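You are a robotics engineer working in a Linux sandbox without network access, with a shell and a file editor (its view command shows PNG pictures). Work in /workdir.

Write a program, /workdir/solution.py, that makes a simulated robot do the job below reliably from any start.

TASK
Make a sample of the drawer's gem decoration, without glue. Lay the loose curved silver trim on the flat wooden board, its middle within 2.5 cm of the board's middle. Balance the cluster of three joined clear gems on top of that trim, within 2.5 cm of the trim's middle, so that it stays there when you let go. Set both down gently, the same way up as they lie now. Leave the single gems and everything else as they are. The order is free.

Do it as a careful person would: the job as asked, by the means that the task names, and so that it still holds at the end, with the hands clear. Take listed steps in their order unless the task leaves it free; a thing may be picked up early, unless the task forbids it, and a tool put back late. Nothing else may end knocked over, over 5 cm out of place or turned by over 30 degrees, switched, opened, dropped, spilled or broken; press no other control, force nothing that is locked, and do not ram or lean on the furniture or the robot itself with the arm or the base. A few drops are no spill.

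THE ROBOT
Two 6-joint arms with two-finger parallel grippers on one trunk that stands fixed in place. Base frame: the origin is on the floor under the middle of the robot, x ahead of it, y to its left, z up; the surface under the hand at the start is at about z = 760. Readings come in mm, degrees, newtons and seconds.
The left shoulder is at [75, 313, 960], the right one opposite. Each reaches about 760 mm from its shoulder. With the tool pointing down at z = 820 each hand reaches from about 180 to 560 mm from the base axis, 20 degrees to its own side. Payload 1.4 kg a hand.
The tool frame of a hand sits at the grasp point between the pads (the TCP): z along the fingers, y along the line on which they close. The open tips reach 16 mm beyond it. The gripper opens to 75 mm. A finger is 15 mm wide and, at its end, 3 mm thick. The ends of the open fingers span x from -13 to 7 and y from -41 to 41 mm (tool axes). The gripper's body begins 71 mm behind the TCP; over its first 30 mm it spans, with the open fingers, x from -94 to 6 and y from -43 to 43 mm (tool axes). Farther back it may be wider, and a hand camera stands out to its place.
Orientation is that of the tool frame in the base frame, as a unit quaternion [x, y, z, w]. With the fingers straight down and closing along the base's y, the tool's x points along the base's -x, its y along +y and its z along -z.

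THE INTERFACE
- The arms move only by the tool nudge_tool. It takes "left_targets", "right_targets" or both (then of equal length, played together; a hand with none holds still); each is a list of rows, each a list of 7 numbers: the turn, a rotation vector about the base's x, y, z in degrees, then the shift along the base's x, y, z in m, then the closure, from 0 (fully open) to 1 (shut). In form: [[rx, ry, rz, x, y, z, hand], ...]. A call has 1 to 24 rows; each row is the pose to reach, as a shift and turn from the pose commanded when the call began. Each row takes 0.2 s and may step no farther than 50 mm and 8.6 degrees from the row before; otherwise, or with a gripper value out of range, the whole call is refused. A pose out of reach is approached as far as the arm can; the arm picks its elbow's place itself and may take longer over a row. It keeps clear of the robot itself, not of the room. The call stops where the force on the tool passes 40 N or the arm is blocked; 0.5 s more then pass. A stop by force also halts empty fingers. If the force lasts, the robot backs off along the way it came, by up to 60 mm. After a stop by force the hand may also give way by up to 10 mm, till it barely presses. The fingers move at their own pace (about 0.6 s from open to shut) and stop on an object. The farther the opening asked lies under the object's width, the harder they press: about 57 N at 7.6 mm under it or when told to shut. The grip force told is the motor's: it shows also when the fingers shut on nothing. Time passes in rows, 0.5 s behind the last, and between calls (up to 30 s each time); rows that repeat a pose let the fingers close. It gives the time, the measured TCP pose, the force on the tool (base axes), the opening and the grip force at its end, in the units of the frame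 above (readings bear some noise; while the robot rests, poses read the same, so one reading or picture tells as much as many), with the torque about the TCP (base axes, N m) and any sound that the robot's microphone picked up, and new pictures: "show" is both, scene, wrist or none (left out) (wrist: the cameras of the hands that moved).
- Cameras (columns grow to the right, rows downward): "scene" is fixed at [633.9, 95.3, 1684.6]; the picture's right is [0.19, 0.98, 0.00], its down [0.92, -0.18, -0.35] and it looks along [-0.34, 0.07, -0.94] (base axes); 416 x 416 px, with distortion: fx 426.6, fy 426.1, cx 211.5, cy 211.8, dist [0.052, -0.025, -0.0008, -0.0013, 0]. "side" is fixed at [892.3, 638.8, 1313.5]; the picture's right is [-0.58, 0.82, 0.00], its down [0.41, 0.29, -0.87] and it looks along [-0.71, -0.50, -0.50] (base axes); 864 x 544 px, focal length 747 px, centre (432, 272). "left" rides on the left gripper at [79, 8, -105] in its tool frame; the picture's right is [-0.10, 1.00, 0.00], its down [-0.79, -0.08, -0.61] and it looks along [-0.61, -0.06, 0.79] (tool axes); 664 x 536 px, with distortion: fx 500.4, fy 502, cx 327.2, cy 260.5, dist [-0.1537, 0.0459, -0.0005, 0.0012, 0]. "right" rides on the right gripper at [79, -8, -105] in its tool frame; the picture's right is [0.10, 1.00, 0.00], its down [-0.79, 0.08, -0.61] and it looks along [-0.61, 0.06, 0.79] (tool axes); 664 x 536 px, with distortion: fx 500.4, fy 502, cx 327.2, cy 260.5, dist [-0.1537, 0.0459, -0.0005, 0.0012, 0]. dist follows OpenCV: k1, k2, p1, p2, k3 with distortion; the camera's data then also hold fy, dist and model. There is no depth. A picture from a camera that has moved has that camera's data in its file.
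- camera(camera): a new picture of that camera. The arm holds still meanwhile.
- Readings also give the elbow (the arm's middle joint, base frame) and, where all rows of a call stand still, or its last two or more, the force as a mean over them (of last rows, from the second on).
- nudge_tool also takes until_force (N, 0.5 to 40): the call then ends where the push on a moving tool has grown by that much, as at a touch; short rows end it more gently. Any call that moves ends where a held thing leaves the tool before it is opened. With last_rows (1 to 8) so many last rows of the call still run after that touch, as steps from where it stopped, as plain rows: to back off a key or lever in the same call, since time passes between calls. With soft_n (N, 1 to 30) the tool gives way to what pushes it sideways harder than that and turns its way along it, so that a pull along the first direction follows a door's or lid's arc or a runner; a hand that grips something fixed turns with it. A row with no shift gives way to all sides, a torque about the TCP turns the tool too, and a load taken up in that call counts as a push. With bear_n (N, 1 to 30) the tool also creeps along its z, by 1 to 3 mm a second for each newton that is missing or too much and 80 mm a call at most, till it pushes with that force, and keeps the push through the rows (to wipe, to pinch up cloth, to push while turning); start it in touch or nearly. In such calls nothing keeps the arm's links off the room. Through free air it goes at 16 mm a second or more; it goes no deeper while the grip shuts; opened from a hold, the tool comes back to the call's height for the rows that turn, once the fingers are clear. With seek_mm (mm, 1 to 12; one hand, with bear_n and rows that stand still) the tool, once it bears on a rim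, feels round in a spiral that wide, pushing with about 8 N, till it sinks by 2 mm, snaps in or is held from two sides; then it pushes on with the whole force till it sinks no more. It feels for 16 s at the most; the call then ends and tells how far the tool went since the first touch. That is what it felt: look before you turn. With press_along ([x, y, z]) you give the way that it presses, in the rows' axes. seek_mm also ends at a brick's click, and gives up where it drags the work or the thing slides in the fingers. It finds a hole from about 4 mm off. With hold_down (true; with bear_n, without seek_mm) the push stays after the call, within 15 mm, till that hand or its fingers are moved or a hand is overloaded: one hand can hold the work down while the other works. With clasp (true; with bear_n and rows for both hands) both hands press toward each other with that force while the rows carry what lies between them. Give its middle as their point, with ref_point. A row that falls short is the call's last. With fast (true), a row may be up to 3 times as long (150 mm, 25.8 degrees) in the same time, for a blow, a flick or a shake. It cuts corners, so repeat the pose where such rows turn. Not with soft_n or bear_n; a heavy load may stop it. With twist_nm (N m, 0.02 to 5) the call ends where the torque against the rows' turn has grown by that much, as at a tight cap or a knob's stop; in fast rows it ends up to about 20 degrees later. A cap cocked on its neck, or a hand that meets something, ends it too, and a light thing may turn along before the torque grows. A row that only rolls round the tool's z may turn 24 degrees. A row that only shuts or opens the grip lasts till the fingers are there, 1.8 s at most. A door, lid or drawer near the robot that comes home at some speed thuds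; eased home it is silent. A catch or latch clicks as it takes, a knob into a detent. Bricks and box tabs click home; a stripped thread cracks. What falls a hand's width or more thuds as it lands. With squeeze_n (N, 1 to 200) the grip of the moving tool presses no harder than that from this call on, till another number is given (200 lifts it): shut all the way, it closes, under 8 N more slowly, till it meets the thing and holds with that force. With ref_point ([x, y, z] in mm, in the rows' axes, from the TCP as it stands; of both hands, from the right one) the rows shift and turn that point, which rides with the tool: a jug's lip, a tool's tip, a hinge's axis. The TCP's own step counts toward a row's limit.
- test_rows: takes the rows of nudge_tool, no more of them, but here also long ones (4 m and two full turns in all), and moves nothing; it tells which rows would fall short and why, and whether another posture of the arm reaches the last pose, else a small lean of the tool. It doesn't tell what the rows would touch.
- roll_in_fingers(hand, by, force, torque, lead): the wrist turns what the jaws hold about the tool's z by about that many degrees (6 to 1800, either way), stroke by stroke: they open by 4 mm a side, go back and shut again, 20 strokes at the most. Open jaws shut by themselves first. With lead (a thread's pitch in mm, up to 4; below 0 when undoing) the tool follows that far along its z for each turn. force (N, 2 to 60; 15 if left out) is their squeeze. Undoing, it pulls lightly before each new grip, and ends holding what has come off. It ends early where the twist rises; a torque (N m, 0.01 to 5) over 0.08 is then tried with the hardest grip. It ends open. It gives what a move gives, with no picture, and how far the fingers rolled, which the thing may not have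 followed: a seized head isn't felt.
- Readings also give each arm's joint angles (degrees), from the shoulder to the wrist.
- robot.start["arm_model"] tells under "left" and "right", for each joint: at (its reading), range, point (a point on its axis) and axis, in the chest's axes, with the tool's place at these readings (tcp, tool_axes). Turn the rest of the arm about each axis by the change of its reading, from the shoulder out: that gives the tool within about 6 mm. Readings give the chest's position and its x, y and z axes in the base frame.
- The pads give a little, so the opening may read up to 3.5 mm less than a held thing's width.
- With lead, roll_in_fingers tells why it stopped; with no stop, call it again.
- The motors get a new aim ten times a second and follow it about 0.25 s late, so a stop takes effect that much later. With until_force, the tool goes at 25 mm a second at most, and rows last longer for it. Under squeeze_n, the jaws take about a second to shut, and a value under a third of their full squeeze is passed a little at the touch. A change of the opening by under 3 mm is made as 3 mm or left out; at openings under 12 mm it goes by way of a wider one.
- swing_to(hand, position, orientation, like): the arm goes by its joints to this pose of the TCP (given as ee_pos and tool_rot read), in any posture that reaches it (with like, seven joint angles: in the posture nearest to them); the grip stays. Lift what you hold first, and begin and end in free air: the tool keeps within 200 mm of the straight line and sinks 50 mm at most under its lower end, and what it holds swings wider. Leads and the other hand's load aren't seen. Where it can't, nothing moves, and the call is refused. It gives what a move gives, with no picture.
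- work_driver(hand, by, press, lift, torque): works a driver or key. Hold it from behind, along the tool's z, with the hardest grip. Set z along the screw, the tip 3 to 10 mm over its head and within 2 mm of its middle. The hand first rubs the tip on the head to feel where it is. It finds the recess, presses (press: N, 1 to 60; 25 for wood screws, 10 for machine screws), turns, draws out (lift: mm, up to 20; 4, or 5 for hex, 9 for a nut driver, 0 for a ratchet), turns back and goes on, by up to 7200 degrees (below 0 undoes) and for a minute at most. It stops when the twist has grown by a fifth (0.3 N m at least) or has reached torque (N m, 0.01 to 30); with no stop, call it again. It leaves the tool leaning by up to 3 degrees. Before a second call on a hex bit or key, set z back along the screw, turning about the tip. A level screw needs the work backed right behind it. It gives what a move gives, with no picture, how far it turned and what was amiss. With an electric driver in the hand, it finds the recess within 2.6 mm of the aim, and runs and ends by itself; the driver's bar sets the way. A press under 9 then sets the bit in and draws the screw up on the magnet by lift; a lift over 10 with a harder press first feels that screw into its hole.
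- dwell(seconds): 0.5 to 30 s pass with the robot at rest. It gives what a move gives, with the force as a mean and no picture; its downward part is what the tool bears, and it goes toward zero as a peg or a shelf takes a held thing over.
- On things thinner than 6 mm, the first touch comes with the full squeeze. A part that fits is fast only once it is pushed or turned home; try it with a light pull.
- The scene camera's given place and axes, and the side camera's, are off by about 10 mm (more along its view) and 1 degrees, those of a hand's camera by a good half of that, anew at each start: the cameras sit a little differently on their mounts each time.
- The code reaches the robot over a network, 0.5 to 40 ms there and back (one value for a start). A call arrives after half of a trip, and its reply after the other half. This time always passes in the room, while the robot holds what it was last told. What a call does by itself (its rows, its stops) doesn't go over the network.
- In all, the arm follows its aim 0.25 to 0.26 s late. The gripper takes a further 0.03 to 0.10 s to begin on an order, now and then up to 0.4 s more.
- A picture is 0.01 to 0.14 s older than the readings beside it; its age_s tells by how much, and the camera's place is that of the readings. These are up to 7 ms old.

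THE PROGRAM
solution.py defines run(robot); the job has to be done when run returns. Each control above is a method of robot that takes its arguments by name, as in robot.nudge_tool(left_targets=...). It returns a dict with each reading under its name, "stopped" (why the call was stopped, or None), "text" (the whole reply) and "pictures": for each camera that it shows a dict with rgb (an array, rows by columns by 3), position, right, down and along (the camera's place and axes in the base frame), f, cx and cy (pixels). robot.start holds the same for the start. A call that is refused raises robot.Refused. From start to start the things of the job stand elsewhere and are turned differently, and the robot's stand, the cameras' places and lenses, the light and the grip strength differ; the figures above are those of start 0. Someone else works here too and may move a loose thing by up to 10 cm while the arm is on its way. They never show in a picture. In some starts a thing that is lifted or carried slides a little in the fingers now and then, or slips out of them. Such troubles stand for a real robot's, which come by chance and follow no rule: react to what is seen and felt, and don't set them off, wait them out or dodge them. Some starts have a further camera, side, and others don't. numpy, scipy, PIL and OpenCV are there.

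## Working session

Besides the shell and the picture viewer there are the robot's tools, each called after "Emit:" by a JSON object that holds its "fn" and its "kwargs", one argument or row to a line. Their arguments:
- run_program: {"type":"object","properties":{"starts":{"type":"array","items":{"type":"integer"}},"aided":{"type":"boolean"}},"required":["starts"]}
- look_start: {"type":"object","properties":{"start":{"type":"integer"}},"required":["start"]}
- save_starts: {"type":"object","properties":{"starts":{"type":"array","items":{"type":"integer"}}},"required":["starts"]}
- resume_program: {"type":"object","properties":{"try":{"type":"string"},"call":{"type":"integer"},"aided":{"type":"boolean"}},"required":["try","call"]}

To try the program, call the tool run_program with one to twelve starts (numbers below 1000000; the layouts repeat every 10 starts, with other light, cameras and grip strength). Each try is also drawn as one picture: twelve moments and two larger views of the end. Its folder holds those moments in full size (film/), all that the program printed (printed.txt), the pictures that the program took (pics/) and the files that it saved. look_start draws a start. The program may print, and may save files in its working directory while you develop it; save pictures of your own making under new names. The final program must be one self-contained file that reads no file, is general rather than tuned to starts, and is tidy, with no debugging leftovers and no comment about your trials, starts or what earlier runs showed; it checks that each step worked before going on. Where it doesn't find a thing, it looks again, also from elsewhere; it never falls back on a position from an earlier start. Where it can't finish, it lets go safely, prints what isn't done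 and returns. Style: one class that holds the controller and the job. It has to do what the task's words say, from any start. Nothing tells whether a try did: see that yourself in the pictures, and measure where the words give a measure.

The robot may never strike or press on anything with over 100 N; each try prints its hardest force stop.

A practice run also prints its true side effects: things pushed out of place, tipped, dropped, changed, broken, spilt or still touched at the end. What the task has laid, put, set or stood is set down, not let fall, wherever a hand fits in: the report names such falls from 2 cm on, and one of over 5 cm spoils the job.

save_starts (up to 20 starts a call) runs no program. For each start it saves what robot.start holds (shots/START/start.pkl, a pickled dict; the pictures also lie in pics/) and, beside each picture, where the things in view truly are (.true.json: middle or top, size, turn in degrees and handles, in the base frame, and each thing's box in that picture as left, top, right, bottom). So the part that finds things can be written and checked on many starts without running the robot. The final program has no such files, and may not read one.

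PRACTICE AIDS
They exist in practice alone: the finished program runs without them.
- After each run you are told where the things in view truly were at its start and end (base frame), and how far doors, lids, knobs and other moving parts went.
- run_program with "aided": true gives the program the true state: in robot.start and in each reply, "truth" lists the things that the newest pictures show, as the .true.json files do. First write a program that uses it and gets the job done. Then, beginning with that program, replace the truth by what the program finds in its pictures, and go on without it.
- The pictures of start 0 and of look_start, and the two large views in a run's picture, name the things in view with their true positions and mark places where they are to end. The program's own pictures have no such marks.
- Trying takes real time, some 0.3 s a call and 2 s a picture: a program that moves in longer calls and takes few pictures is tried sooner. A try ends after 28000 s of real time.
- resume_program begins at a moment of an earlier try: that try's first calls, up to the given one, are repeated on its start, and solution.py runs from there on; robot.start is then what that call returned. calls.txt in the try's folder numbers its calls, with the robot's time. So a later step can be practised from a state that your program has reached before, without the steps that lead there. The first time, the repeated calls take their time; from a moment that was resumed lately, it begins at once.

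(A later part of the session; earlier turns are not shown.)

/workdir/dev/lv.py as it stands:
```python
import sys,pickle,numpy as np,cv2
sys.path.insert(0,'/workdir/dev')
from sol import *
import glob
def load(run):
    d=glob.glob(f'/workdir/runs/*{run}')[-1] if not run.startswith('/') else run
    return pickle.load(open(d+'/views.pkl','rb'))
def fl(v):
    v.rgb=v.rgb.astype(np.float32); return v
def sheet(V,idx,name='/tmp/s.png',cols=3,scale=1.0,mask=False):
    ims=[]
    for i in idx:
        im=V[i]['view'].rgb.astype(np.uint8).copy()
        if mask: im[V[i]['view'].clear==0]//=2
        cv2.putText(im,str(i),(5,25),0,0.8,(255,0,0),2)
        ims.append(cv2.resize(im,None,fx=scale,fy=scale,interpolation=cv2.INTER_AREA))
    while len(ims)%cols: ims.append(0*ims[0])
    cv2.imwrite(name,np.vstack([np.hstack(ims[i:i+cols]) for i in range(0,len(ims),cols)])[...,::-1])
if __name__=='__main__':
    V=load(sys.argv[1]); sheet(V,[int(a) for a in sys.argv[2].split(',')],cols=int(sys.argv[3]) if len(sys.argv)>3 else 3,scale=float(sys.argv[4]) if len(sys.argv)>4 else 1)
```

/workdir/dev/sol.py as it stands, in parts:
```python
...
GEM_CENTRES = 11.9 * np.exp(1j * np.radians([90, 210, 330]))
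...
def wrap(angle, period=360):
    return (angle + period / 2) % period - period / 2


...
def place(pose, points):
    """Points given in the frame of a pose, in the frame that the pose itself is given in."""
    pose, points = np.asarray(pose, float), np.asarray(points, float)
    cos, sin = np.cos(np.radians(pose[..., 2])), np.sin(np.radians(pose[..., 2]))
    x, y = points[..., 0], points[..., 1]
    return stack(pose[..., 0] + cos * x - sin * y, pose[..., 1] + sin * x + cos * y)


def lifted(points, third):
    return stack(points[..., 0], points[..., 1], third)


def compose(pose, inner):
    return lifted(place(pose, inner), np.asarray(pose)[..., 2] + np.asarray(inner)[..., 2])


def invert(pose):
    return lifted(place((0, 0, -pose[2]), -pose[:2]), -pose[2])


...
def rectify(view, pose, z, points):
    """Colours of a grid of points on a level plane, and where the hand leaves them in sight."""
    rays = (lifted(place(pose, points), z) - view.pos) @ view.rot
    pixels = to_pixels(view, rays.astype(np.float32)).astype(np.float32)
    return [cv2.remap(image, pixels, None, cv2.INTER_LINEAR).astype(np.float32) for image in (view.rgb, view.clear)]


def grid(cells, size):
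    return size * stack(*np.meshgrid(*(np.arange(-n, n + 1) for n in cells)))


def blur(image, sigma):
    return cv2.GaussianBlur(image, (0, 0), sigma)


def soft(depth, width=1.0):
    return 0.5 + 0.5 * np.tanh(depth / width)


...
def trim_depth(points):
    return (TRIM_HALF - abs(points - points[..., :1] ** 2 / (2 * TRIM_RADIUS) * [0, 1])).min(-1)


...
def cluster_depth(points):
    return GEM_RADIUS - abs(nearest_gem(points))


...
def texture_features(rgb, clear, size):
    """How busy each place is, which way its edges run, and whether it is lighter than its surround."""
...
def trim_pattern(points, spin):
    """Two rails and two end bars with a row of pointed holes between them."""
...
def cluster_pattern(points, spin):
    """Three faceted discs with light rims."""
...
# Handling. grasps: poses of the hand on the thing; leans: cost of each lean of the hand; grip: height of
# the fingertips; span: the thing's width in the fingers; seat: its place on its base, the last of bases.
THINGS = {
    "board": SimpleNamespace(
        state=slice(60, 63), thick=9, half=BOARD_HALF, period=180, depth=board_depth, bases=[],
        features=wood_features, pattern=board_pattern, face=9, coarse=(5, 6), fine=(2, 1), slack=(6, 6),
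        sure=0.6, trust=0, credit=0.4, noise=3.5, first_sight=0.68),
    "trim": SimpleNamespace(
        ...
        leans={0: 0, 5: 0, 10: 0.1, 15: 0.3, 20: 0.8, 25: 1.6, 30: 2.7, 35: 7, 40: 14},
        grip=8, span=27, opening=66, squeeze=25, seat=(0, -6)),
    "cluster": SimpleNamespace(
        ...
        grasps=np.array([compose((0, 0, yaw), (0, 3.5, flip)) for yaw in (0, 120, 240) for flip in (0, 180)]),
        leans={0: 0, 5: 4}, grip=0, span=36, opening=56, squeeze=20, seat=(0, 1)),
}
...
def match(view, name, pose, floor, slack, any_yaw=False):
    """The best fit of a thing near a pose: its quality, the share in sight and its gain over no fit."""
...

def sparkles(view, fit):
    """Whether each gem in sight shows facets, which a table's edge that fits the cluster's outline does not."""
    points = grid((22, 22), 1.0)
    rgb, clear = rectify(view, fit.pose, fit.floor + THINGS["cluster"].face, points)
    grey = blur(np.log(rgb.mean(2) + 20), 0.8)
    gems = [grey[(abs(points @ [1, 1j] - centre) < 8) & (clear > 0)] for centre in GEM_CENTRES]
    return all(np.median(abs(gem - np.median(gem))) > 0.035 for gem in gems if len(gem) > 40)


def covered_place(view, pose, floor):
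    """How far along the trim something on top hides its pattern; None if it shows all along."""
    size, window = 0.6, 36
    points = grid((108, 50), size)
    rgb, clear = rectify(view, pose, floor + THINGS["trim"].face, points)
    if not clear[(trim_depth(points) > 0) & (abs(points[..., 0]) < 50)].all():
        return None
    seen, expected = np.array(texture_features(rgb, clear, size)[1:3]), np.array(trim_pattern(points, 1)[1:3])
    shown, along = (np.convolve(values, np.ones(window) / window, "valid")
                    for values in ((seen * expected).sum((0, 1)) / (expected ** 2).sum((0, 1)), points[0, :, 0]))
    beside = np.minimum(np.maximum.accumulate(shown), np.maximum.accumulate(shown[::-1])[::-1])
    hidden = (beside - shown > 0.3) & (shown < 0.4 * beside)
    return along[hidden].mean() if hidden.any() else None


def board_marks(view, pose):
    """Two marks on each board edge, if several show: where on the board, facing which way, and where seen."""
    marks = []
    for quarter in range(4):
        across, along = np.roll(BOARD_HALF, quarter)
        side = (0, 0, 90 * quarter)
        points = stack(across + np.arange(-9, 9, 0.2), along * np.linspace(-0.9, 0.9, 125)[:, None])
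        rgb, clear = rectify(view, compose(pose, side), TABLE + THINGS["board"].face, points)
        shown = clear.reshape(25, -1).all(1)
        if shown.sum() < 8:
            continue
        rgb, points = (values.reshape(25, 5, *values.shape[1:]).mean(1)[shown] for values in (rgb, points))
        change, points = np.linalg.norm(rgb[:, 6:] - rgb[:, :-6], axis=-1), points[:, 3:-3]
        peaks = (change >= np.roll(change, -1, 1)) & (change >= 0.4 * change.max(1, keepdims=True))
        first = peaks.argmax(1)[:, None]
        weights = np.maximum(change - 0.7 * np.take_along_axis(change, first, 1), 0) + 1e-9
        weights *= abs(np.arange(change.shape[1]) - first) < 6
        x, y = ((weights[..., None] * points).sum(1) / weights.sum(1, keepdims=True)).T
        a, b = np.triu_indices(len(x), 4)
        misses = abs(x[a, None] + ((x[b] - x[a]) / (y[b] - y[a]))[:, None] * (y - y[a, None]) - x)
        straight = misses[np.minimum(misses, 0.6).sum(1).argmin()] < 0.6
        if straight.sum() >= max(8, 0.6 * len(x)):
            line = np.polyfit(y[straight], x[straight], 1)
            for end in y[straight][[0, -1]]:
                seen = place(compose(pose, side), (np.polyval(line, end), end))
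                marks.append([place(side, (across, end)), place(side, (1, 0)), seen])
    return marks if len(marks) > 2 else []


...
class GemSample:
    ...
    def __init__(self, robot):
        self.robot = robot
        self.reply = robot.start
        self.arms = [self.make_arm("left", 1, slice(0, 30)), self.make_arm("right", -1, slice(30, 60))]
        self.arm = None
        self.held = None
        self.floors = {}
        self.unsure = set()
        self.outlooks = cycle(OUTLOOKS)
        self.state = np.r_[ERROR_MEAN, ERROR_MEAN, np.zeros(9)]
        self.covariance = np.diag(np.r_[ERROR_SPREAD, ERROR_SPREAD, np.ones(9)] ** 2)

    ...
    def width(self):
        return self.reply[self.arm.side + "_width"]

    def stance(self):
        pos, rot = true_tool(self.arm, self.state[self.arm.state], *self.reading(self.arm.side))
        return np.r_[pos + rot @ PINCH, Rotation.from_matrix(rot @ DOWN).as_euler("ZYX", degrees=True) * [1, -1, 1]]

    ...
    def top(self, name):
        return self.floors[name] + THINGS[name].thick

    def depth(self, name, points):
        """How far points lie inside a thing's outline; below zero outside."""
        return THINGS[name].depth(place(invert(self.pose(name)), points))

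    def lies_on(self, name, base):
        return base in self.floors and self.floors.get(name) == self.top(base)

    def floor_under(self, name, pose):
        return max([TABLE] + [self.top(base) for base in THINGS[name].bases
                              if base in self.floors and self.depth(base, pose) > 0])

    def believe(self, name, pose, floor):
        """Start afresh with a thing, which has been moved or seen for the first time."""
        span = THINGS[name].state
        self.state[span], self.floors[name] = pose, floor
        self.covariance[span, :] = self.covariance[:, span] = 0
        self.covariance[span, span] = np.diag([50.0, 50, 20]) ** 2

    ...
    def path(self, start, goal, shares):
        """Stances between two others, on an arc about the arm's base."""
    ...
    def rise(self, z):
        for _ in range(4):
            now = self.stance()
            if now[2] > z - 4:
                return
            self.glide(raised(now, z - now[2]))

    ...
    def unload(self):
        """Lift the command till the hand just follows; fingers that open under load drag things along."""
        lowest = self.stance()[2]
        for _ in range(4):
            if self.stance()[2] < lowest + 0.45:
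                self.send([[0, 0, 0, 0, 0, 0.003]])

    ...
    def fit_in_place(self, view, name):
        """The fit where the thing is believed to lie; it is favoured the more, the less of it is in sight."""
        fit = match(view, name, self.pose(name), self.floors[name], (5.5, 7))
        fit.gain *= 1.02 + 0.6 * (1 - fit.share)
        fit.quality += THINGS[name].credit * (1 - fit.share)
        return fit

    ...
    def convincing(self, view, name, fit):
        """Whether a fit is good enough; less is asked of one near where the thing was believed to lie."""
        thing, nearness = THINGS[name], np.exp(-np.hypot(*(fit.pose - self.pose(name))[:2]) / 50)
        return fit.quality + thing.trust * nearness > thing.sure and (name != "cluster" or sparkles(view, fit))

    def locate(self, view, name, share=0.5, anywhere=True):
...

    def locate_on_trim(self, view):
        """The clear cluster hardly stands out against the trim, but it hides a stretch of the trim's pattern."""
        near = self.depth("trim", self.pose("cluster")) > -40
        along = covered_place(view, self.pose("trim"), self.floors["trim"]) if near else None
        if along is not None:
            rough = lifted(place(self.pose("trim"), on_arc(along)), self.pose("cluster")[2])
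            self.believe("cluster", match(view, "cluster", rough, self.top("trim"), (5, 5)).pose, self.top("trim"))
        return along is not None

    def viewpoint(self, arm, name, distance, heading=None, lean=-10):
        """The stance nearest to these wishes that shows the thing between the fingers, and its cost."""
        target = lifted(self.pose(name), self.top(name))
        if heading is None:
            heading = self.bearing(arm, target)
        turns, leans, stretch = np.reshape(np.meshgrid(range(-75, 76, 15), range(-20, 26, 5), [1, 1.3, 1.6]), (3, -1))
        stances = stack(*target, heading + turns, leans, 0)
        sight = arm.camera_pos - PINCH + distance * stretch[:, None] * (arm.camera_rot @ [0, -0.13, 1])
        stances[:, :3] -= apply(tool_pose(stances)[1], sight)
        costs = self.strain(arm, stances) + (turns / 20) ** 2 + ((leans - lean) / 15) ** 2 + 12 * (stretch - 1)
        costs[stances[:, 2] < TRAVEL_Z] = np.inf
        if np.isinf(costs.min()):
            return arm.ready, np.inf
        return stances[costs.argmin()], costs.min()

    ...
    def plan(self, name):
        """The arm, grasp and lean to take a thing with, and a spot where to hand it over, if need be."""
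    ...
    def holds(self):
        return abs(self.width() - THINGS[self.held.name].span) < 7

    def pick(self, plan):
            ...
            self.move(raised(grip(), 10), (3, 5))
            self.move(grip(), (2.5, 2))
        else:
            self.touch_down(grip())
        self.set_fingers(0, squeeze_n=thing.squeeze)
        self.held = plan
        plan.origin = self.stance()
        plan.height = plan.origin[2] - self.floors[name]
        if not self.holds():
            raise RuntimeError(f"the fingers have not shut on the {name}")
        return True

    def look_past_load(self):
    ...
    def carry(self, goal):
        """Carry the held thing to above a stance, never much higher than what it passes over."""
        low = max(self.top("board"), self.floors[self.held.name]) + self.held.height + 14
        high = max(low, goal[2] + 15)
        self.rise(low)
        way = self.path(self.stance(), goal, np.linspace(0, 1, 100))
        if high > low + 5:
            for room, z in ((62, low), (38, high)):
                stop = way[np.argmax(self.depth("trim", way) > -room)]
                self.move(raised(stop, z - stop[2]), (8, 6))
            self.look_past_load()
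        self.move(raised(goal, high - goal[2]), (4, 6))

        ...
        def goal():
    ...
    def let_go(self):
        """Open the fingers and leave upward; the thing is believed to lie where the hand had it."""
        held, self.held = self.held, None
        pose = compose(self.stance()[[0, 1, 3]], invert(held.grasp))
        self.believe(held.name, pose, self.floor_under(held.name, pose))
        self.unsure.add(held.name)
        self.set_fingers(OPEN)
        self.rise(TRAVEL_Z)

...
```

```bash
cd /workdir && cat > dev/a20.py <<'EOF'
import sys,pickle; sys.path.insert(0,'dev')
from sol import *
np.set_printoptions(precision=2,suppress=True,linewidth=200)
pos,neg,pts=pickle.load(open('/tmp/joint2.pkl','rb'))
def best(r,w,lim):
    c=r['c'].astype(np.float32)[:,:,abs(pts[:,0])<lim]; s=np.tensordot(c,np.float32(w),([1],[0])); y,i=np.unravel_index(s.argmax(),s.shape)
    p=pts[abs(pts[:,0])<lim][i]
    return np.r_[s.max(),c[y,:4,i],p,4*y]
for w,lim in (([1,0,1,.3,0],50),([1,0,1,.6,0],50),([1,0,.6,.5,0],50),([1,.3,.7,.4,0],50)):
    A=np.array([best(r,w,lim) for r in pos]); B=np.array([best(r,w,lim) for r in neg]); ob=np.array([r['floor']>760 for r in neg])
    bad=sum(np.hypot(*(a[5:7]-r['rel'][:2]))>3.5 or abs(wrap(a[7]-r['rel'][2],120))>8 for a,r in zip(A,pos))
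    print(w,'bad',bad,'pos min',A[:,:5].min(0),'p10',np.percentile(A[:,:5],10,axis=0),'| neg board max',B[ob,:5].max(0),'p90',np.percentile(B[ob,0],90),'| table',B[~ob,:5].max(0),ob.sum())
    if w[3]==.3:
        for i in np.argsort(-B[:,0])[:6]: print('   neg',neg[i]['tag'],neg[i]['floor'],B[i])
        for i in np.argsort(A[:,0])[:4]: print('   pos',pos[i]['tag'],A[i])
EOF
python dev/a20.py
```

```text
[1, 0, 1, 0.3, 0] bad 0 pos min [ 0.27  0.09 -0.02  0.05  0.32] p10 [0.32 0.11 0.01 0.05 0.4 ] | neg board max [0.14 0.13 0.14 0.24 0.58] p90 0.05943482518196111 | table [0.33 0.2  0.38 0.19 0.26] 99
   neg 014_start51:10 760.0 [  0.33   0.2   -0.2    0.08   0.17 -49.7    4.9   48.  ]
   neg 014_start61:10 760.0 [  0.23  -0.04   0.05   0.19   0.26 -49.7   -3.5  104.  ]
   neg 013_start45:5 760.0 [  0.21   0.03  -0.29   0.14   0.14 -48.3   18.9  116.  ]
   neg 014_start51:5 760.0 [  0.15   0.08  -0.12   0.06   0.05   7.    -9.8  112.  ]
   neg 013_start49:5 760.0 [  0.15   0.02   0.06   0.08   0.17 -49.7    5.6   40.  ]
   neg 014_start53:13 769.0 [ 0.14  0.08 -0.07  0.03  0.07 46.9  11.9   0.  ]
   pos 016_start68:19 [  0.27   0.11  -0.02   0.06   0.34 -30.1    2.1   40.  ]
   pos 013_start46:20 [ 0.29  0.1   0.01  0.07  0.4  -0.7   1.4  24.  ]
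   pos 014_start52:16 [0.3  0.11 0.07 0.07 0.39 0.7  3.5  0.  ]
   pos 014_start56:15 [ 0.3   0.15  0.06  0.06  0.32 -1.4   0.7  12.  ]
[1, 0, 1, 0.6, 0] bad 0 pos min [ 0.38  0.09 -0.02  0.05  0.34] p10 [0.45 0.11 0.01 0.05 0.4 ] | neg board max [0.27 0.09 0.14 0.24 0.6 ] p90 0.1368298411369324 | table [0.38 0.19 0.36 0.19 0.29] 99
[1, 0, 0.6, 0.5, 0] bad 0 pos min [ 0.32  0.09 -0.02  0.05  0.34] p10 [0.38 0.11 0.01 0.05 0.4 ] | neg board max [0.18 0.1  0.14 0.19 0.6 ] p90 0.09954955875873565 | table [0.33 0.2  0.36 0.19 0.34] 99
[1, 0.3, 0.7, 0.4, 0] bad 0 pos min [ 0.28  0.09 -0.01  0.05  0.33] p10 [0.35 0.11 0.01 0.05 0.4 ] | neg board max [0.13 0.09 0.14 0.22 0.59] p90 0.05192429274320604 | table [0.26 0.2  0.4  0.19 0.29] 99
```

```bash
cd /workdir && python - <<'EOF'
s=open('dev/sol.py').read()
def rep(a,b,n=1):
    global s
    assert s.count(a)==n,(s.count(a),a)
    s=s.replace(a,b)
a=s.index('def covered_place('); b=s.index('def board_marks(')
s=s[:a]+'''def perched_cluster(view, trim):
    """The cluster's pose on a fitted trim, or None. It hides the trim's pattern and juts out over its rails."""
    size, cells = 0.7, 34
    points = grid((100, 66), size)
    rgb, clear = rectify(view, trim.pose, trim.floor + THINGS["trim"].thick, points)
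    busy, *edges, _ = np.array(texture_features(rgb, clear, size)) * clear
    expected = np.array(trim_pattern(points, 1)[1:3]) * clear
    shown, due = (edges * expected).sum(0), (expected ** 2).sum(0)
    hidden = 0.5 * due - shown * due.sum() / max(shown.sum(), 1)
    jutting = soft(-1.5 - trim_depth(points)) * (2 * busy - 1.4 * clear)
    features, centres = np.dstack([hidden + jutting, *edges]).astype(np.float32), points[cells:-cells, cells:-cells]
    best, pose = 0.21, None
    for yaw in range(0, 120, 4):
        around = place((0, 0, -yaw), grid((cells, cells), size))
        rims = np.dstack(cluster_pattern(around, np.exp(2j * np.radians(yaw)))[1:3])
        outline = soft(cluster_depth(around))
        layers = np.dstack([outline / outline.sum(), 0.3 * rims / (rims ** 2).sum()]).astype(np.float32)
        _, score, _, cell = cv2.minMaxLoc(cv2.matchTemplate(features, layers, cv2.TM_CCORR) * (trim_depth(centres) > 0))
        if score > best:
            best, pose = score, compose(trim.pose, lifted(centres[cell[::-1]], yaw))
    return pose


'''+s[b:]
a=s.index('    def locate_on_trim('); b=s.index('    def viewpoint(')
s=s[:a]+'''    def locate_on_trim(self, view):
        """Look for the cluster on top of the trim, if it may have got there."""
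        if not self.lies_on("trim", "board") or self.depth("trim", self.pose("cluster")) < -60:
            return False
        trim = self.fit_in_place(view, "trim")
        pose = perched_cluster(view, trim) if trim.quality > 0.4 and trim.share > 0.4 else None
        if pose is not None:
            self.believe("cluster", pose, self.top("trim"))
        return pose is not None

'''+s[b:]
rep("grip=8, span=27, opening=66","grip=8, span=27, leeway=2.5, opening=66")
rep("leans={0: 0, 5: 4}, grip=0, span=36, opening=56","leans={0: 0, 5: 4}, grip=0, span=35.7, leeway=1, opening=56")
rep('''# the fingertips; span: the thing's width in the fingers; seat: its place on its base, the last of bases.''',
'''# the fingertips; span, leeway: the width of a sound grip; seat: the place on its base, the last of bases.''')
rep('''        self.unsure = set()
''','''        self.unsure = set()
        self.regrips = 0
''')
rep('''        if not self.holds():
            raise RuntimeError(f"the fingers have not shut on the {name}")
        return True
''','''        if abs(self.width() - thing.span) > thing.leeway + 0.5 * self.regrips or not self.holds():
            self.regrips += 1
            self.unload()
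            self.let_go()
            raise RuntimeError(f"the fingers have not shut squarely on the {name}")
        return True
''')
open('dev/sol.py','w').write(s)
EOF
awk 'length>120{print FILENAME":"NR": "length": "$0}' dev/sol.py
cat > dev/a21.py <<'EOF'
import sys; sys.path.insert(0,'dev')
from lv import *
import time
np.set_printoptions(precision=1,suppress=True)
E=[];t0=time.time()
for r in pickle.load(open('/tmp/ontrim.pkl','rb')):
    v=fl(r['view']); p=perched_cluster(v,SimpleNamespace(pose=r['trim'],floor=769))
    if p is None: print('none',r['tag']); continue
    e=compose(invert(r['trim']),p)-r['rel']; e[2]=wrap(e[2],120); E.append(e); v.rgb=None
E=np.array(E); print(len(E),E.mean(0),E.std(0),abs(E).max(0),(time.time()-t0)/len(E))
for run,idx in (('016_start68',[24,27]),('016_start67',[14,16,18])):
    V=load(run)
    for i in idx:
        e=V[i]; v=fl(e['view']); tr=match(v,'trim',e['state'][63:66],769,(5.5,7)); p=perched_cluster(v,tr)
        print(run,i,round(tr.quality,2),round(tr.share,2),None if p is None else compose(invert(tr.pose),p),compose(invert(e['truth']['trim'][0]),e['truth']['cluster'][0]))
EOF
python dev/a21.py
```

```text
57 [ 0.2  0.5 -0.3] [0.5 0.8 1.9] [1.4 2.3 4. ] 0.785235371506005
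016_start68 24 0.5 0.81 [-31.5   2.1  40. ] [-31.5   2.4 163. ]
016_start68 27 0.51 0.87 [-32.2   2.8  40. ] [-31.5   2.4 163. ]
016_start67 14 0.72 0.79 [33.6  6.3  8. ] [  33.8    6.  -114. ]
016_start67 16 0.75 0.86 [33.6  6.3  8. ] [  33.8    6.  -114. ]
016_start67 18 0.75 0.84 [33.6  6.3  8. ] [  33.8    6.  -114. ]
```

```bash
cd /workdir && python - <<'EOF'
s=open('dev/sol.py').read()
def rep(a,b,n=1):
    global s
    assert s.count(a)==n,(s.count(a),a)
    s=s.replace(a,b)
rep("def sparkles(view, fit):\n    \"\"\"Whether each gem in sight shows facets, which a table's edge that fits the cluster's outline does not.\"\"\"",
    "def sparkles(view, pose, floor):\n    \"\"\"Whether each gem in sight shows facets, as neither the cluster's back nor the table's edge does.\"\"\"")
rep('''rectify(view, fit.pose, fit.floor + THINGS["cluster"].face, points)''','''rectify(view, pose, floor + THINGS["cluster"].face, points)''')
rep('''        return fit.quality + thing.trust * nearness > thing.sure and (name != "cluster" or sparkles(view, fit))
''','''        good = fit.quality + thing.trust * nearness > thing.sure
        return good and (name != "cluster" or sparkles(view, fit.pose, fit.floor))
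''')
rep('''        if pose is not None:
            self.believe("cluster", pose, self.top("trim"))
        return pose is not None
''','''        if pose is None or not sparkles(view, pose, self.top("trim")):
            return False
        self.believe("cluster", pose, self.top("trim"))
        return True
''')
open('dev/sol.py','w').write(s)
EOF
python - <<'EOF'
import sys; sys.path.insert(0,'/workdir/dev')
from lv import *
out=[]
for r in pickle.load(open('/tmp/ontrim.pkl','rb')):
    v=fl(r['view']); pose=compose(r['trim'],r['rel']); points=grid((22,22),1.0)
    rgb,clear=rectify(v,pose,795.5,points); grey=blur(np.log(rgb.mean(2)+20),.8)
    out.append(min(np.median(abs(g-np.median(g))) for g in [grey[(abs(points@[1,1j]-c)<8)&(clear>0)] for c in GEM_CENTRES])); v.rgb=None
print(np.sort(out)[:8].round(3))
EOF
cat dev/sol.py dev/debug.py dev/fake.py > solution.py && python -c "import solution" && rm -f trace.txt
```

```text
[0.051 0.074 0.082 0.086 0.087 0.088 0.089 0.091]
```

Emit:
{"fn": "run_program", "kwargs": {
  "starts": [72,77,78,79,80],
  "aided": true
}}

```text
start 72: the program ran to its end; ended at 311 s after 128 calls; force stops 0; side effects: none; picture: runs/017_start72/film.png
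truly, at the start (base frame, mm): silver trim middle [503.0, -60.0, 772.0], turned -90.0 degrees; trial board middle [403.0, 164.0, 764.0], turned -6.0 degrees; gem cluster middle [437.0, 3.0, 763.0], turned -83.0 degrees; glue stick middle [655.0, -352.0, 893.0], turned -90.0 degrees; hot glue gun middle [655.0, -328.0, 832.0], turned 90.0 degrees; silicone mat middle [655.0, -300.0, 761.0], turned -90.0 degrees; clear gem middle [578.0, 413.0, 767.0], turned -137.0 degrees; clear gem middle [599.0, 397.0, 767.0], turned -8.0 degrees; clear gem middle [607.0, 421.0, 767.0], turned -133.0 degrees; clear gem middle [586.0, 438.0, 767.0], turned 154.0 degrees; white dish middle [605.0, 425.0, 773.0], turned -90.0 degrees; clear gem middle [614.0, 443.0, 767.0], turned -67.0 degrees; clear gem middle [635.0, 427.0, 767.0], turned -128.0 degrees
truly, at the end (base frame, mm): silver trim middle [401.0, 167.0, 781.0], turned -97.0 degrees; trial board middle [403.0, 164.0, 764.0], turned -6.0 degrees; gem cluster middle [400.0, 158.0, 796.0], turned -7.0 degrees; hot glue gun cord middle [496.0, -669.0, 771.0]
truly, parts that move: glue gun switch slides from 0 (shut) to 10 (open) mm: 0 at the start, 0 to 0 on the way, 0 at the end; glue gun trigger slides from 0 (shut) to 14 (open) mm: -0 at the start, -0 to -0 on the way, -0 at the end
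FAKE drop_cluster_board
Trouble: faked slip; looking again.
Done: the trim lies on the board.
Done: the cluster lies on the trim.

start 77: the program ran to its end; ended at 257 s after 102 calls; force stops 0; side effects: none; picture: runs/017_start77/film.png
truly, at the start (base frame, mm): silver trim middle [436.0, 126.0, 772.0], turned -90.0 degrees; trial board middle [290.0, 100.0, 764.0], turned -90.0 degrees; gem cluster middle [269.0, -46.0, 763.0], turned 2.0 degrees; clear gem middle [528.0, 413.0, 767.0], turned -137.0 degrees; clear gem middle [536.0, 438.0, 767.0], turned 154.0 degrees; clear gem middle [557.0, 421.0, 767.0], turned -133.0 degrees; white dish middle [555.0, 425.0, 773.0], turned -90.0 degrees; clear gem middle [564.0, 443.0, 767.0], turned -67.0 degrees; wooden block middle [670.0, 400.0, 772.0], turned -80.0 degrees
truly, at the end (base frame, mm): silver trim middle [286.0, 100.0, 781.0], turned 175.0 degrees; trial board middle [290.0, 100.0, 764.0], turned -90.0 degrees; gem cluster middle [275.0, 98.0, 796.0], turned -34.0 degrees; hot glue gun cord middle [446.0, -669.0, 771.0]; glue stick middle [605.0, -352.0, 893.0], turned -90.0 degrees; glue gun switch middle [605.0, -302.0, 887.0], slid to 0.0 (shut 0.0, open 10.0); hot glue gun middle [605.0, -328.0, 832.0], turned 90.0 degrees; glue gun trigger middle [605.0, -330.0, 808.0], slid to -0.0 (shut 0.0, open 14.0)
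truly, parts that move: glue gun trigger slides from 0 (shut) to 14 (open) mm: -0 at the start, -0 to -0 on the way, -0 at the end; glue gun switch slides from 0 (shut) to 10 (open) mm: 0 at the start, 0 to 0 on the way, 0 at the end
FAKE drop_cluster_board
Trouble: faked slip; looking again.
Done: the trim lies on the board.
Done: the cluster lies on the trim.

start 78: the program ran to its end; ended at 410 s after 161 calls; force stops 0; side effects: none; picture: runs/017_start78/film.png
truly, at the start (base frame, mm): silver trim middle [497.0, -34.0, 772.0], turned -90.0 degrees; trial board middle [367.0, 131.0, 764.0], turned -91.0 degrees; gem cluster middle [308.0, -173.0, 763.0], turned -98.0 degrees; hot glue gun middle [655.0, -328.0, 832.0], turned 90.0 degrees; glue gun trigger middle [655.0, -330.0, 808.0], slid to -0.0 (shut 0.0, open 14.0); silicone mat middle [655.0, -300.0, 761.0], turned -90.0 degrees; clear gem middle [578.0, 413.0, 767.0], turned -137.0 degrees; clear gem middle [599.0, 397.0, 767.0], turned -8.0 degrees
truly, at the end (base frame, mm): silver trim middle [359.0, 128.0, 781.0], turned -5.0 degrees; trial board middle [367.0, 131.0, 764.0], turned -91.0 degrees; gem cluster middle [366.0, 136.0, 796.0], turned 147.0 degrees; hot glue gun cord middle [496.0, -669.0, 771.0]; glue stick middle [655.0, -352.0, 893.0], turned -90.0 degrees; glue gun switch middle [655.0, -302.0, 887.0], slid to 0.0 (shut 0.0, open 10.0)
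truly, parts that move: glue gun trigger slides from 0 (shut) to 14 (open) mm: -0 at the start, -0 to -0 on the way, -0 at the end; glue gun switch slides from 0 (shut) to 10 (open) mm: 0 at the start, 0 to 0 on the way, 0 at the end
FAKE cluster_off
Done: the trim lies on the board.
Done: the cluster lies on the trim.

start 79: the program ran to its end; ended at 382 s after 152 calls; force stops 0; side effects: none; picture: runs/017_start79/film.png
truly, at the start (base frame, mm): silver trim middle [519.0, 124.0, 772.0], turned -90.0 degrees; trial board middle [333.0, 70.0, 764.0], turned 81.0 degrees; gem cluster middle [471.0, -95.0, 763.0], turned 100.0 degrees; clear gem middle [578.0, 413.0, 767.0], turned -137.0 degrees; clear gem middle [599.0, 397.0, 767.0], turned -8.0 degrees
truly, at the end (base frame, mm): silver trim middle [331.0, 69.0, 781.0], turned 162.0 degrees; trial board middle [333.0, 70.0, 764.0], turned 81.0 degrees; gem cluster middle [325.0, 74.0, 796.0], turned -102.0 degrees; clear gem middle [578.0, 413.0, 767.0], turned -137.0 degrees; clear gem middle [586.0, 438.0, 767.0], turned 154.0 degrees; clear gem middle [599.0, 397.0, 767.0], turned -8.0 degrees; glue gun switch middle [655.0, -302.0, 887.0], slid to 0.0 (shut 0.0, open 10.0); white dish middle [605.0, 425.0, 773.0], turned -90.0 degrees; clear gem middle [607.0, 421.0, 767.0], turned -133.0 degrees; clear gem middle [614.0, 443.0, 767.0], turned -67.0 degrees; glue stick middle [655.0, -352.0, 893.0], turned -90.0 degrees
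truly, parts that move: glue gun switch slides from 0 (shut) to 10 (open) mm: 0 at the start, 0 to 0 on the way, 0 at the end; glue gun trigger slides from 0 (shut) to 14 (open) mm: -0 at the start, -0 to -0 on the way, -0 at the end
FAKE cluster_off
Done: the trim lies on the board.
Done: the cluster lies on the trim.

start 80: the program ran to its end; ended at 300 s after 129 calls; force stops 0; side effects: none; picture: runs/017_start80/film.png
truly, at the start (base frame, mm): silver trim middle [518.0, 146.0, 772.0], turned -90.0 degrees; trial board middle [346.0, 73.0, 764.0], turned -102.0 degrees; gem cluster middle [385.0, -109.0, 763.0], turned 135.0 degrees; white dish middle [605.0, 425.0, 773.0], turned -90.0 degrees
truly, at the end (base frame, mm): silver trim middle [355.0, 66.0, 781.0], turned -12.0 degrees; trial board middle [355.0, 70.0, 764.0], turned -102.0 degrees; gem cluster middle [363.0, 64.0, 796.0], turned 134.0 degrees; hot glue gun cord middle [496.0, -669.0, 771.0]; hot glue gun plug middle [360.0, -838.0, 930.0], turned 180.0 degrees
FAKE cluster_off
Done: the trim lies on the board.
Done: the cluster lies on the trim.
```

```bash
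cd /workdir && python - <<'EOF'
import sys; sys.path.insert(0,'/workdir/dev')
from lv import *
np.set_printoptions(precision=0,suppress=True)
for d in sorted(glob.glob('/workdir/runs/01[3-7]_*')):
    V=load(d); last=None
    for i,e in enumerate(V):
        b=e['truth']['board']
        if not b: continue
        if last is not None and np.abs(b[0]-last).max()>1.5: print(d[-11:],i,'call',V[i-1]['call'],e['call'],last,b[0],e['held'] and e['held'][0])
        last=b[0]
EOF
awk '/^PICKED True/{n++} n==1' runs/017_start80/trace.txt | awk '/^PLAN/{exit} 1' | grep -v "match\|learn" | cut -c1-165
```

```text
013_start48 26 call 127 151 [367. 131. -91.] [350. 138. -92.] None
016_start62 10 call 32 42 [403. 164.  -6.] [401. 168.  -4.] trim
016_start62 17 call 85 101 [401. 168.  -4.] [407. 168.  -3.] cluster
017_start80 10 call 34 57 [ 346.   73. -102.] [ 355.   70. -102.] None
PICKED True w=27.4 [6.8s]
  c30 t=114.0 l rows=4 d=[ 0.1  0.1 23. ] st=[515.  149.7 776.    1.4   3.5   0.8] w=27.4 g=21.0 F=[2.0, -0.9, -2.0] q3=48.7 
  c31 t=115.4 l rows=3 d=[ 0.   0.1 12.3] st=[515.5 149.9 788.3   1.5   3.5   0.8] w=27.4 g=20.8 F=[3.9, -2.1, -1.3] q3=47.1 
  c32 t=119.0 l rows=14 d=[-81.9 -48.5   1.5] st=[437.2 104.6 792.6  40.5   4.9   0.8] w=27.4 g=20.6 F=[4.4, -2.2, -1.7] q3=82.3 
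  c33 t=122.7 l rows=15 d=[-85.5 -29.1  -2.8] st=[355.   76.2 790.8  78.9   5.6   0.1] w=26.9 g=20.5 F=[2.1, -0.8, -1.7] q3=107.4 
 moved goal=[353.5  76.6 789.2  79.4   5.    0. ] off=[ 1.5 -0.4  1.6 -0.5  0.6  0.1] 
  c34 t=124.0 l rows=1 d=[0. 0. 0.] st=[354.9  76.2 790.8  78.9   5.6   0.1] w=26.9 g=20.3 F=[2.3, -1.4, -1.7] q3=107.4 
LOOK 9 
 inhand grasp=[0. 0. 0.] truth=(array([352.7,  68. ,  73. ]), 799.0, 1) stance=[354.9  76.2 790.8  78.9   5.6   0.1] 
 locate board True pose=[347.8  77.6  79.3] floor=760.0 err=[1.8 4.6 1.3] z=764.0 tilt=0 
  c35 t=125.7 l rows=3 d=[-1.2 -0.2 -8.8] st=[355.1  75.9 785.8  79.4   5.4  -0.6] w=26.9 g=20.8 F=[2.4, -1.1, -0.1] q3=108.7 
  c36 t=127.1 l rows=3 d=[-1.2  0.6 -4.5] st=[355.2  74.4 784.5  79.5   4.5  -0.6] w=26.9 g=20.9 F=[0.4, -0.1, 1.3] q3=109.1 
  c37 t=128.5 l rows=3 d=[-1.4  1.9 -3.4] st=[353.8  75.7 781.1  79.5   4.8  -0.1] w=26.9 g=21.3 F=[-0.8, -1.0, 2.5] q3=109.2 
 moved goal=[353.7  76.5 781.2  79.3   5.    0. ] off=[ 0.1 -0.8 -0.1  0.2 -0.2 -0.1] 
  c38 t=129.8 l rows=3 d=[-0.1  0.7 -2.5] st=[350.7  77.5 777.4  79.1   5.1   0.5] w=26.9 g=21.1 F=[-3.0, 2.3, 2.5] q3=109.4 
  c39 t=130.7 l rows=1 d=[ 0.   0.  -2.5] st=[352.5  77.2 775.9  79.3   5.    0.1] w=26.9 g=20.8 F=[-0.1, 0.3, 0.5] q3=109.4 
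  c40 t=131.7 l rows=1 d=[ 0.   0.  -2.5] st=[353.2  76.7 773.8  79.3   5.1   0.1] w=26.9 g=20.7 F=[-0.1, 0.1, 2.1] q3=109.4 
  c41 t=132.6 l rows=1 d=[ 0.   0.  -2.5] st=[353.2  76.5 773.7  79.3   5.1   0.1] w=26.9 g=20.9 F=[0.3, 0.0, 2.7] q3=109.5 
  c42 t=133.5 l rows=1 d=[ 0.   0.  -2.5] st=[353.2  76.4 773.5  79.3   5.1   0.1] w=26.9 g=20.9 F=[0.1, 0.7, 4.4] q3=109.5 
  c43 t=134.4 l rows=1 d=[ 0.   0.  -2.5] st=[353.4  76.2 772.5  79.3   5.1   0.1] w=26.9 g=20.9 F=[-0.4, 0.7, 4.5] q3=109.5 
  c44 t=135.3 l rows=1 d=[ 0.   0.  -2.5] st=[353.4  76.2 771.5  79.3   4.9   0.1] w=26.9 g=21.1 F=[0.1, -0.1, 5.4] q3=109.6 
  c45 t=136.2 l rows=1 d=[ 0.   0.  -2.5] st=[353.5  76.2 771.3  79.3   4.9   0.1] w=26.9 g=20.5 F=[-1.1, 0.0, 7.6] q3=109.7 
  c46 t=137.2 l rows=1 d=[ 0.   0.  -2.5] st=[353.3  75.7 771.1  79.3   4.9   0.1] w=26.9 g=20.6 F=[-1.1, 0.6, 10.0] q3=109.7 
  c47 t=138.1 l rows=1 d=[ 0.   0.  -2.5] st=[353.4  75.6 771.   79.3   4.9  -0. ] w=26.9 g=20.4 F=[-2.4, 0.7, 11.2] q3=109.7 
  c48 t=139.0 l rows=1 d=[0.  0.  3.5] st=[353.4  75.2 771.2  79.2   4.8  -0.1] w=26.9 g=20.5 F=[-1.1, 1.5, 7.8] q3=109.7 
 touched goal=[353.7  76.5 774.2  79.3   5.    0. ] off=[-0.3 -1.2 -3.  -0.1 -0.2 -0.1] 
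  c49 t=139.9 l rows=1 d=[0. 0. 3.] st=[353.5  75.3 771.4  79.3   4.8  -0.1] w=26.9 g=21.0 F=[-1.6, 0.8, 7.9] q3=109.7 
  c50 t=140.8 l rows=1 d=[0. 0. 3.] st=[354.   75.7 771.5  79.3   4.8  -0.1] w=26.9 g=21.1 F=[-0.5, 0.5, 4.3] q3=109.7 
  c51 t=141.7 l rows=1 d=[0. 0. 3.] st=[353.7  75.5 771.7  79.3   4.8  -0.1] w=26.9 g=20.5 F=[0.9, -0.2, 4.7] q3=109.7 
   believe trim 
  c52 t=143.8 l rows=1 d=[0. 0. 0.] st=[350.5  76.  770.7  79.1   4.7   0.7] w=74.5 g=0.1 F=[0.2, -0.5, 3.7] q3=109.7 
  c53 t=145.6 l rows=5 d=[ 0.3  0.6 59.3] st=[347.6  77.8 818.1  78.9   5.1   1.5] w=74.5 g=0.1 F=[-0.1, 0.1, -1.3] q3=105.8 
  c54 t=146.9 l rows=3 d=[ 0.1  0.1 11.9] st=[347.5  77.9 830.1  79.1   5.1   1.5] w=74.5 g=0.0 F=[0.5, -0.6, -2.2] q3=104.6 
PUT 
  c55 t=151.1 l rows=16 d=[-6.  13.2 38.1] st=[342.3  89.2 876.4  21.2  -1.8  -0.3] w=74.5 g=0.1 F=[-2.4, 1.7, 0.0] q3=92.3 
  c56 t=155.1 l rows=16 d=[-10.2   9.   27.9] st=[331.1  98.9 905.8 -37.1 -10.4  -0.4] w=74.5 g=0.1 F=[-3.4, 2.4, -1.0] q3=73.1 
 moved goal=[330.7  99.7 906.2 -37.4 -10.    0. ] off=[ 0.4 -0.8 -0.4  0.3 -0.4 -0.4] 
  c57 t=156.4 l rows=1 d=[0. 0. 0.] st=[331.2  98.9 905.8 -37.1 -10.4  -0.4] w=74.5 g=0.0 F=[-2.2, 3.1, -0.3] q3=73.1 
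LOOK 10 
   believe board 
 locate board True pose=[356.4  74.4  79. ] floor=760.0 err=[1.4 4.4 1. ] z=764.0 tilt=0 
 locate trim True pose=[360.3  68.1  74. ] floor=769.0 err=[1.6 4.2 1. ] z=781.0 tilt=0 REL=[-0.3 -0.3  0. ] [4.2s]
```

```bash
cd /workdir && python - <<'EOF'
import sys,re; sys.path.insert(0,'/workdir/dev')
from lv import *
rows=[]
for d in sorted(glob.glob('/workdir/runs/01[3-7]_*')):
    L=open(d+'/trace.txt').read().split('\n'); plan=None; rec=None
    num=lambda s:[float(x) for x in re.findall(r'-?\d+\.?\d*',s)]
    for k,l in enumerate(L):
        if l.startswith('PLAN'): plan=l
        if l.startswith('PICKED True') and 'trim' in plan:
            st=lambda l:num(l.split('st=')[1].split(']')[0])
            prev=[x for x in L[k-6:k] if x.startswith('  c')]; goal=num([x for x in L[k-6:k] if 'moved goal' in x][-1].split('goal=')[1].split(']')[0])
            rec=dict(run=d[-11:],x=num(plan.split('grasp=')[1])[0],lean=num(plan.split('lean=')[1])[0],before=st(prev[-2])[2]-goal[2],after=st(prev[-1])[2]-goal[2],w=num(l)[0],tilt=None,touch=None); rows.append(rec)
        if rec and 'inhand' in l and rec['tilt'] is None and 'truth=(' in l: rec['tilt']=num(l.split('truth=')[1].split('stance')[0])[-1]
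        if rec and 'touched' in l and rec['touch'] is None: rec['touch']=num(l.split('off=')[1])[2]
        if l.startswith('PUT'): rec=None
print('n',len(rows)); 
for k in ('before','after','touch'): print(k,np.percentile([r[k] for r in rows if r[k] is not None],[0,5,25,50,75,95,100]).round(1))
for r in rows:
    if r['x'] or (r['tilt'] or 0)>4 or r['after']+(r['touch'] or 0)<-5: print({k:(round(v,1) if isinstance(v,float) else v) for k,v in r.items()})
EOF
```

```text
n 47
before [-2.6 -1.9 -1.  -0.2  0.6  1.4  1.6]
after [-6.2 -4.8 -3.2 -2.  -0.8  0.2  2.3]
touch [-3.8 -3.  -1.7 -0.8  0.4  2.   3. ]
{'run': '013_start33', 'x': 0.0, 'lean': 15.0, 'before': 1.5, 'after': -4.1, 'w': 27.3, 'tilt': 5.0, 'touch': 2.2}
{'run': '013_start42', 'x': -18.0, 'lean': 30.0, 'before': 0.2, 'after': -1.1, 'w': 26.2, 'tilt': 0.0, 'touch': 0.3}
{'run': '013_start48', 'x': 0.0, 'lean': 20.0, 'before': -1.5, 'after': -2.0, 'w': 26.7, 'tilt': 5.0, 'touch': 1.7}
{'run': '014_start48', 'x': 0.0, 'lean': 15.0, 'before': -2.0, 'after': -4.7, 'w': 27.4, 'tilt': 1.0, 'touch': -0.4}
{'run': '014_start51', 'x': 0.0, 'lean': 15.0, 'before': 0.6, 'after': -4.2, 'w': 27.4, 'tilt': 3.0, 'touch': -2.3}
{'run': '014_start52', 'x': -18.0, 'lean': 30.0, 'before': 1.5, 'after': -3.3, 'w': 26.7, 'tilt': 1.0, 'touch': 0.5}
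{'run': '014_start54', 'x': -18.0, 'lean': 25.0, 'before': -0.5, 'after': -4.9, 'w': 26.2, 'tilt': 1.0, 'touch': -0.6}
{'run': '014_start60', 'x': 0.0, 'lean': 5.0, 'before': 0.9, 'after': -3.4, 'w': 27.3, 'tilt': 2.0, 'touch': -2.2}
{'run': '015_start52', 'x': -18.0, 'lean': 30.0, 'before': -1.1, 'after': -0.6, 'w': 26.4, 'tilt': 0.0, 'touch': -3.8}
{'run': '015_start55', 'x': 0.0, 'lean': 0.0, 'before': -1.4, 'after': -3.3, 'w': 27.3, 'tilt': 1.0, 'touch': -1.9}
{'run': '015_start59', 'x': 0.0, 'lean': 0.0, 'before': 0.6, 'after': -0.4, 'w': 26.8, 'tilt': 7.0, 'touch': 0.9}
{'run': '015_start59', 'x': 0.0, 'lean': 0.0, 'before': -0.4, 'after': -0.7, 'w': 26.4, 'tilt': 5.0, 'touch': -2.3}
{'run': '015_start60', 'x': 0.0, 'lean': 5.0, 'before': -0.4, 'after': -1.4, 'w': 27.6, 'tilt': 5.0, 'touch': -2.0}
{'run': '016_start62', 'x': -18.0, 'lean': 30.0, 'before': -0.6, 'after': -0.2, 'w': 26.5, 'tilt': 12.0, 'touch': 1.9}
{'run': '016_start66', 'x': 0.0, 'lean': 20.0, 'before': 0.7, 'after': -3.2, 'w': 27.4, 'tilt': 7.0, 'touch': 0.5}
{'run': '017_start72', 'x': -18.0, 'lean': 25.0, 'before': 1.0, 'after': -0.9, 'w': 26.2, 'tilt': 1.0, 'touch': 0.0}
{'run': '017_start80', 'x': 0.0, 'lean': 5.0, 'before': -0.6, 'after': -5.2, 'w': 27.4, 'tilt': 1.0, 'touch': -3.0}
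```

```bash
cd /workdir && python - <<'EOF'
s=open('dev/sol.py').read()
def rep(a,b,n=1):
    global s
    assert s.count(a)==n,(s.count(a),a)
    s=s.replace(a,b)
rep("grip=8, span=27, leeway=2.5, opening=66, squeeze=25,","grip=10.5, span=27, leeway=2.5, opening=66, squeeze=25, lift=19,")
rep("leeway=1, opening=56, squeeze=20,","leeway=1, opening=56, squeeze=20, lift=14,")
rep('''# the fingertips; span, leeway: the width of a sound grip; seat: the place on its base, the last of bases.''',
'''# the fingertips; span, leeway: the width of a sound grip; lift: how high it is carried over the board;
# seat: its place on its base, which is the last of the bases that it may lie on.''')
rep('''        low = max(self.top("board"), self.floors[self.held.name]) + self.held.height + 14
''','''        name = self.held.name
        low = max(self.top("board"), self.floors[name]) + self.held.height + THINGS[name].lift
''')
rep('''        held = self.held
        self.rise(max(self.top("board"), self.floor_under(held.name, self.stance())) + held.height + 14)
''','''        held = self.held
        floor = max(self.top("board"), self.floor_under(held.name, self.stance()))
        self.rise(floor + held.height + THINGS[held.name].lift)
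''')
open('dev/sol.py','w').write(s)
EOF
awk 'length>120{print FILENAME":"NR": "length": "$0}' dev/sol.py; python -m pyflakes dev/sol.py 2>&1 | head; cp dev/sol.py dev/sol_v6.py; cp dev/sol.py solution.py; python -c "import solution"; wc -l solution.py
```

```text
python3.13: No module named pyflakes
1061 solution.py
```

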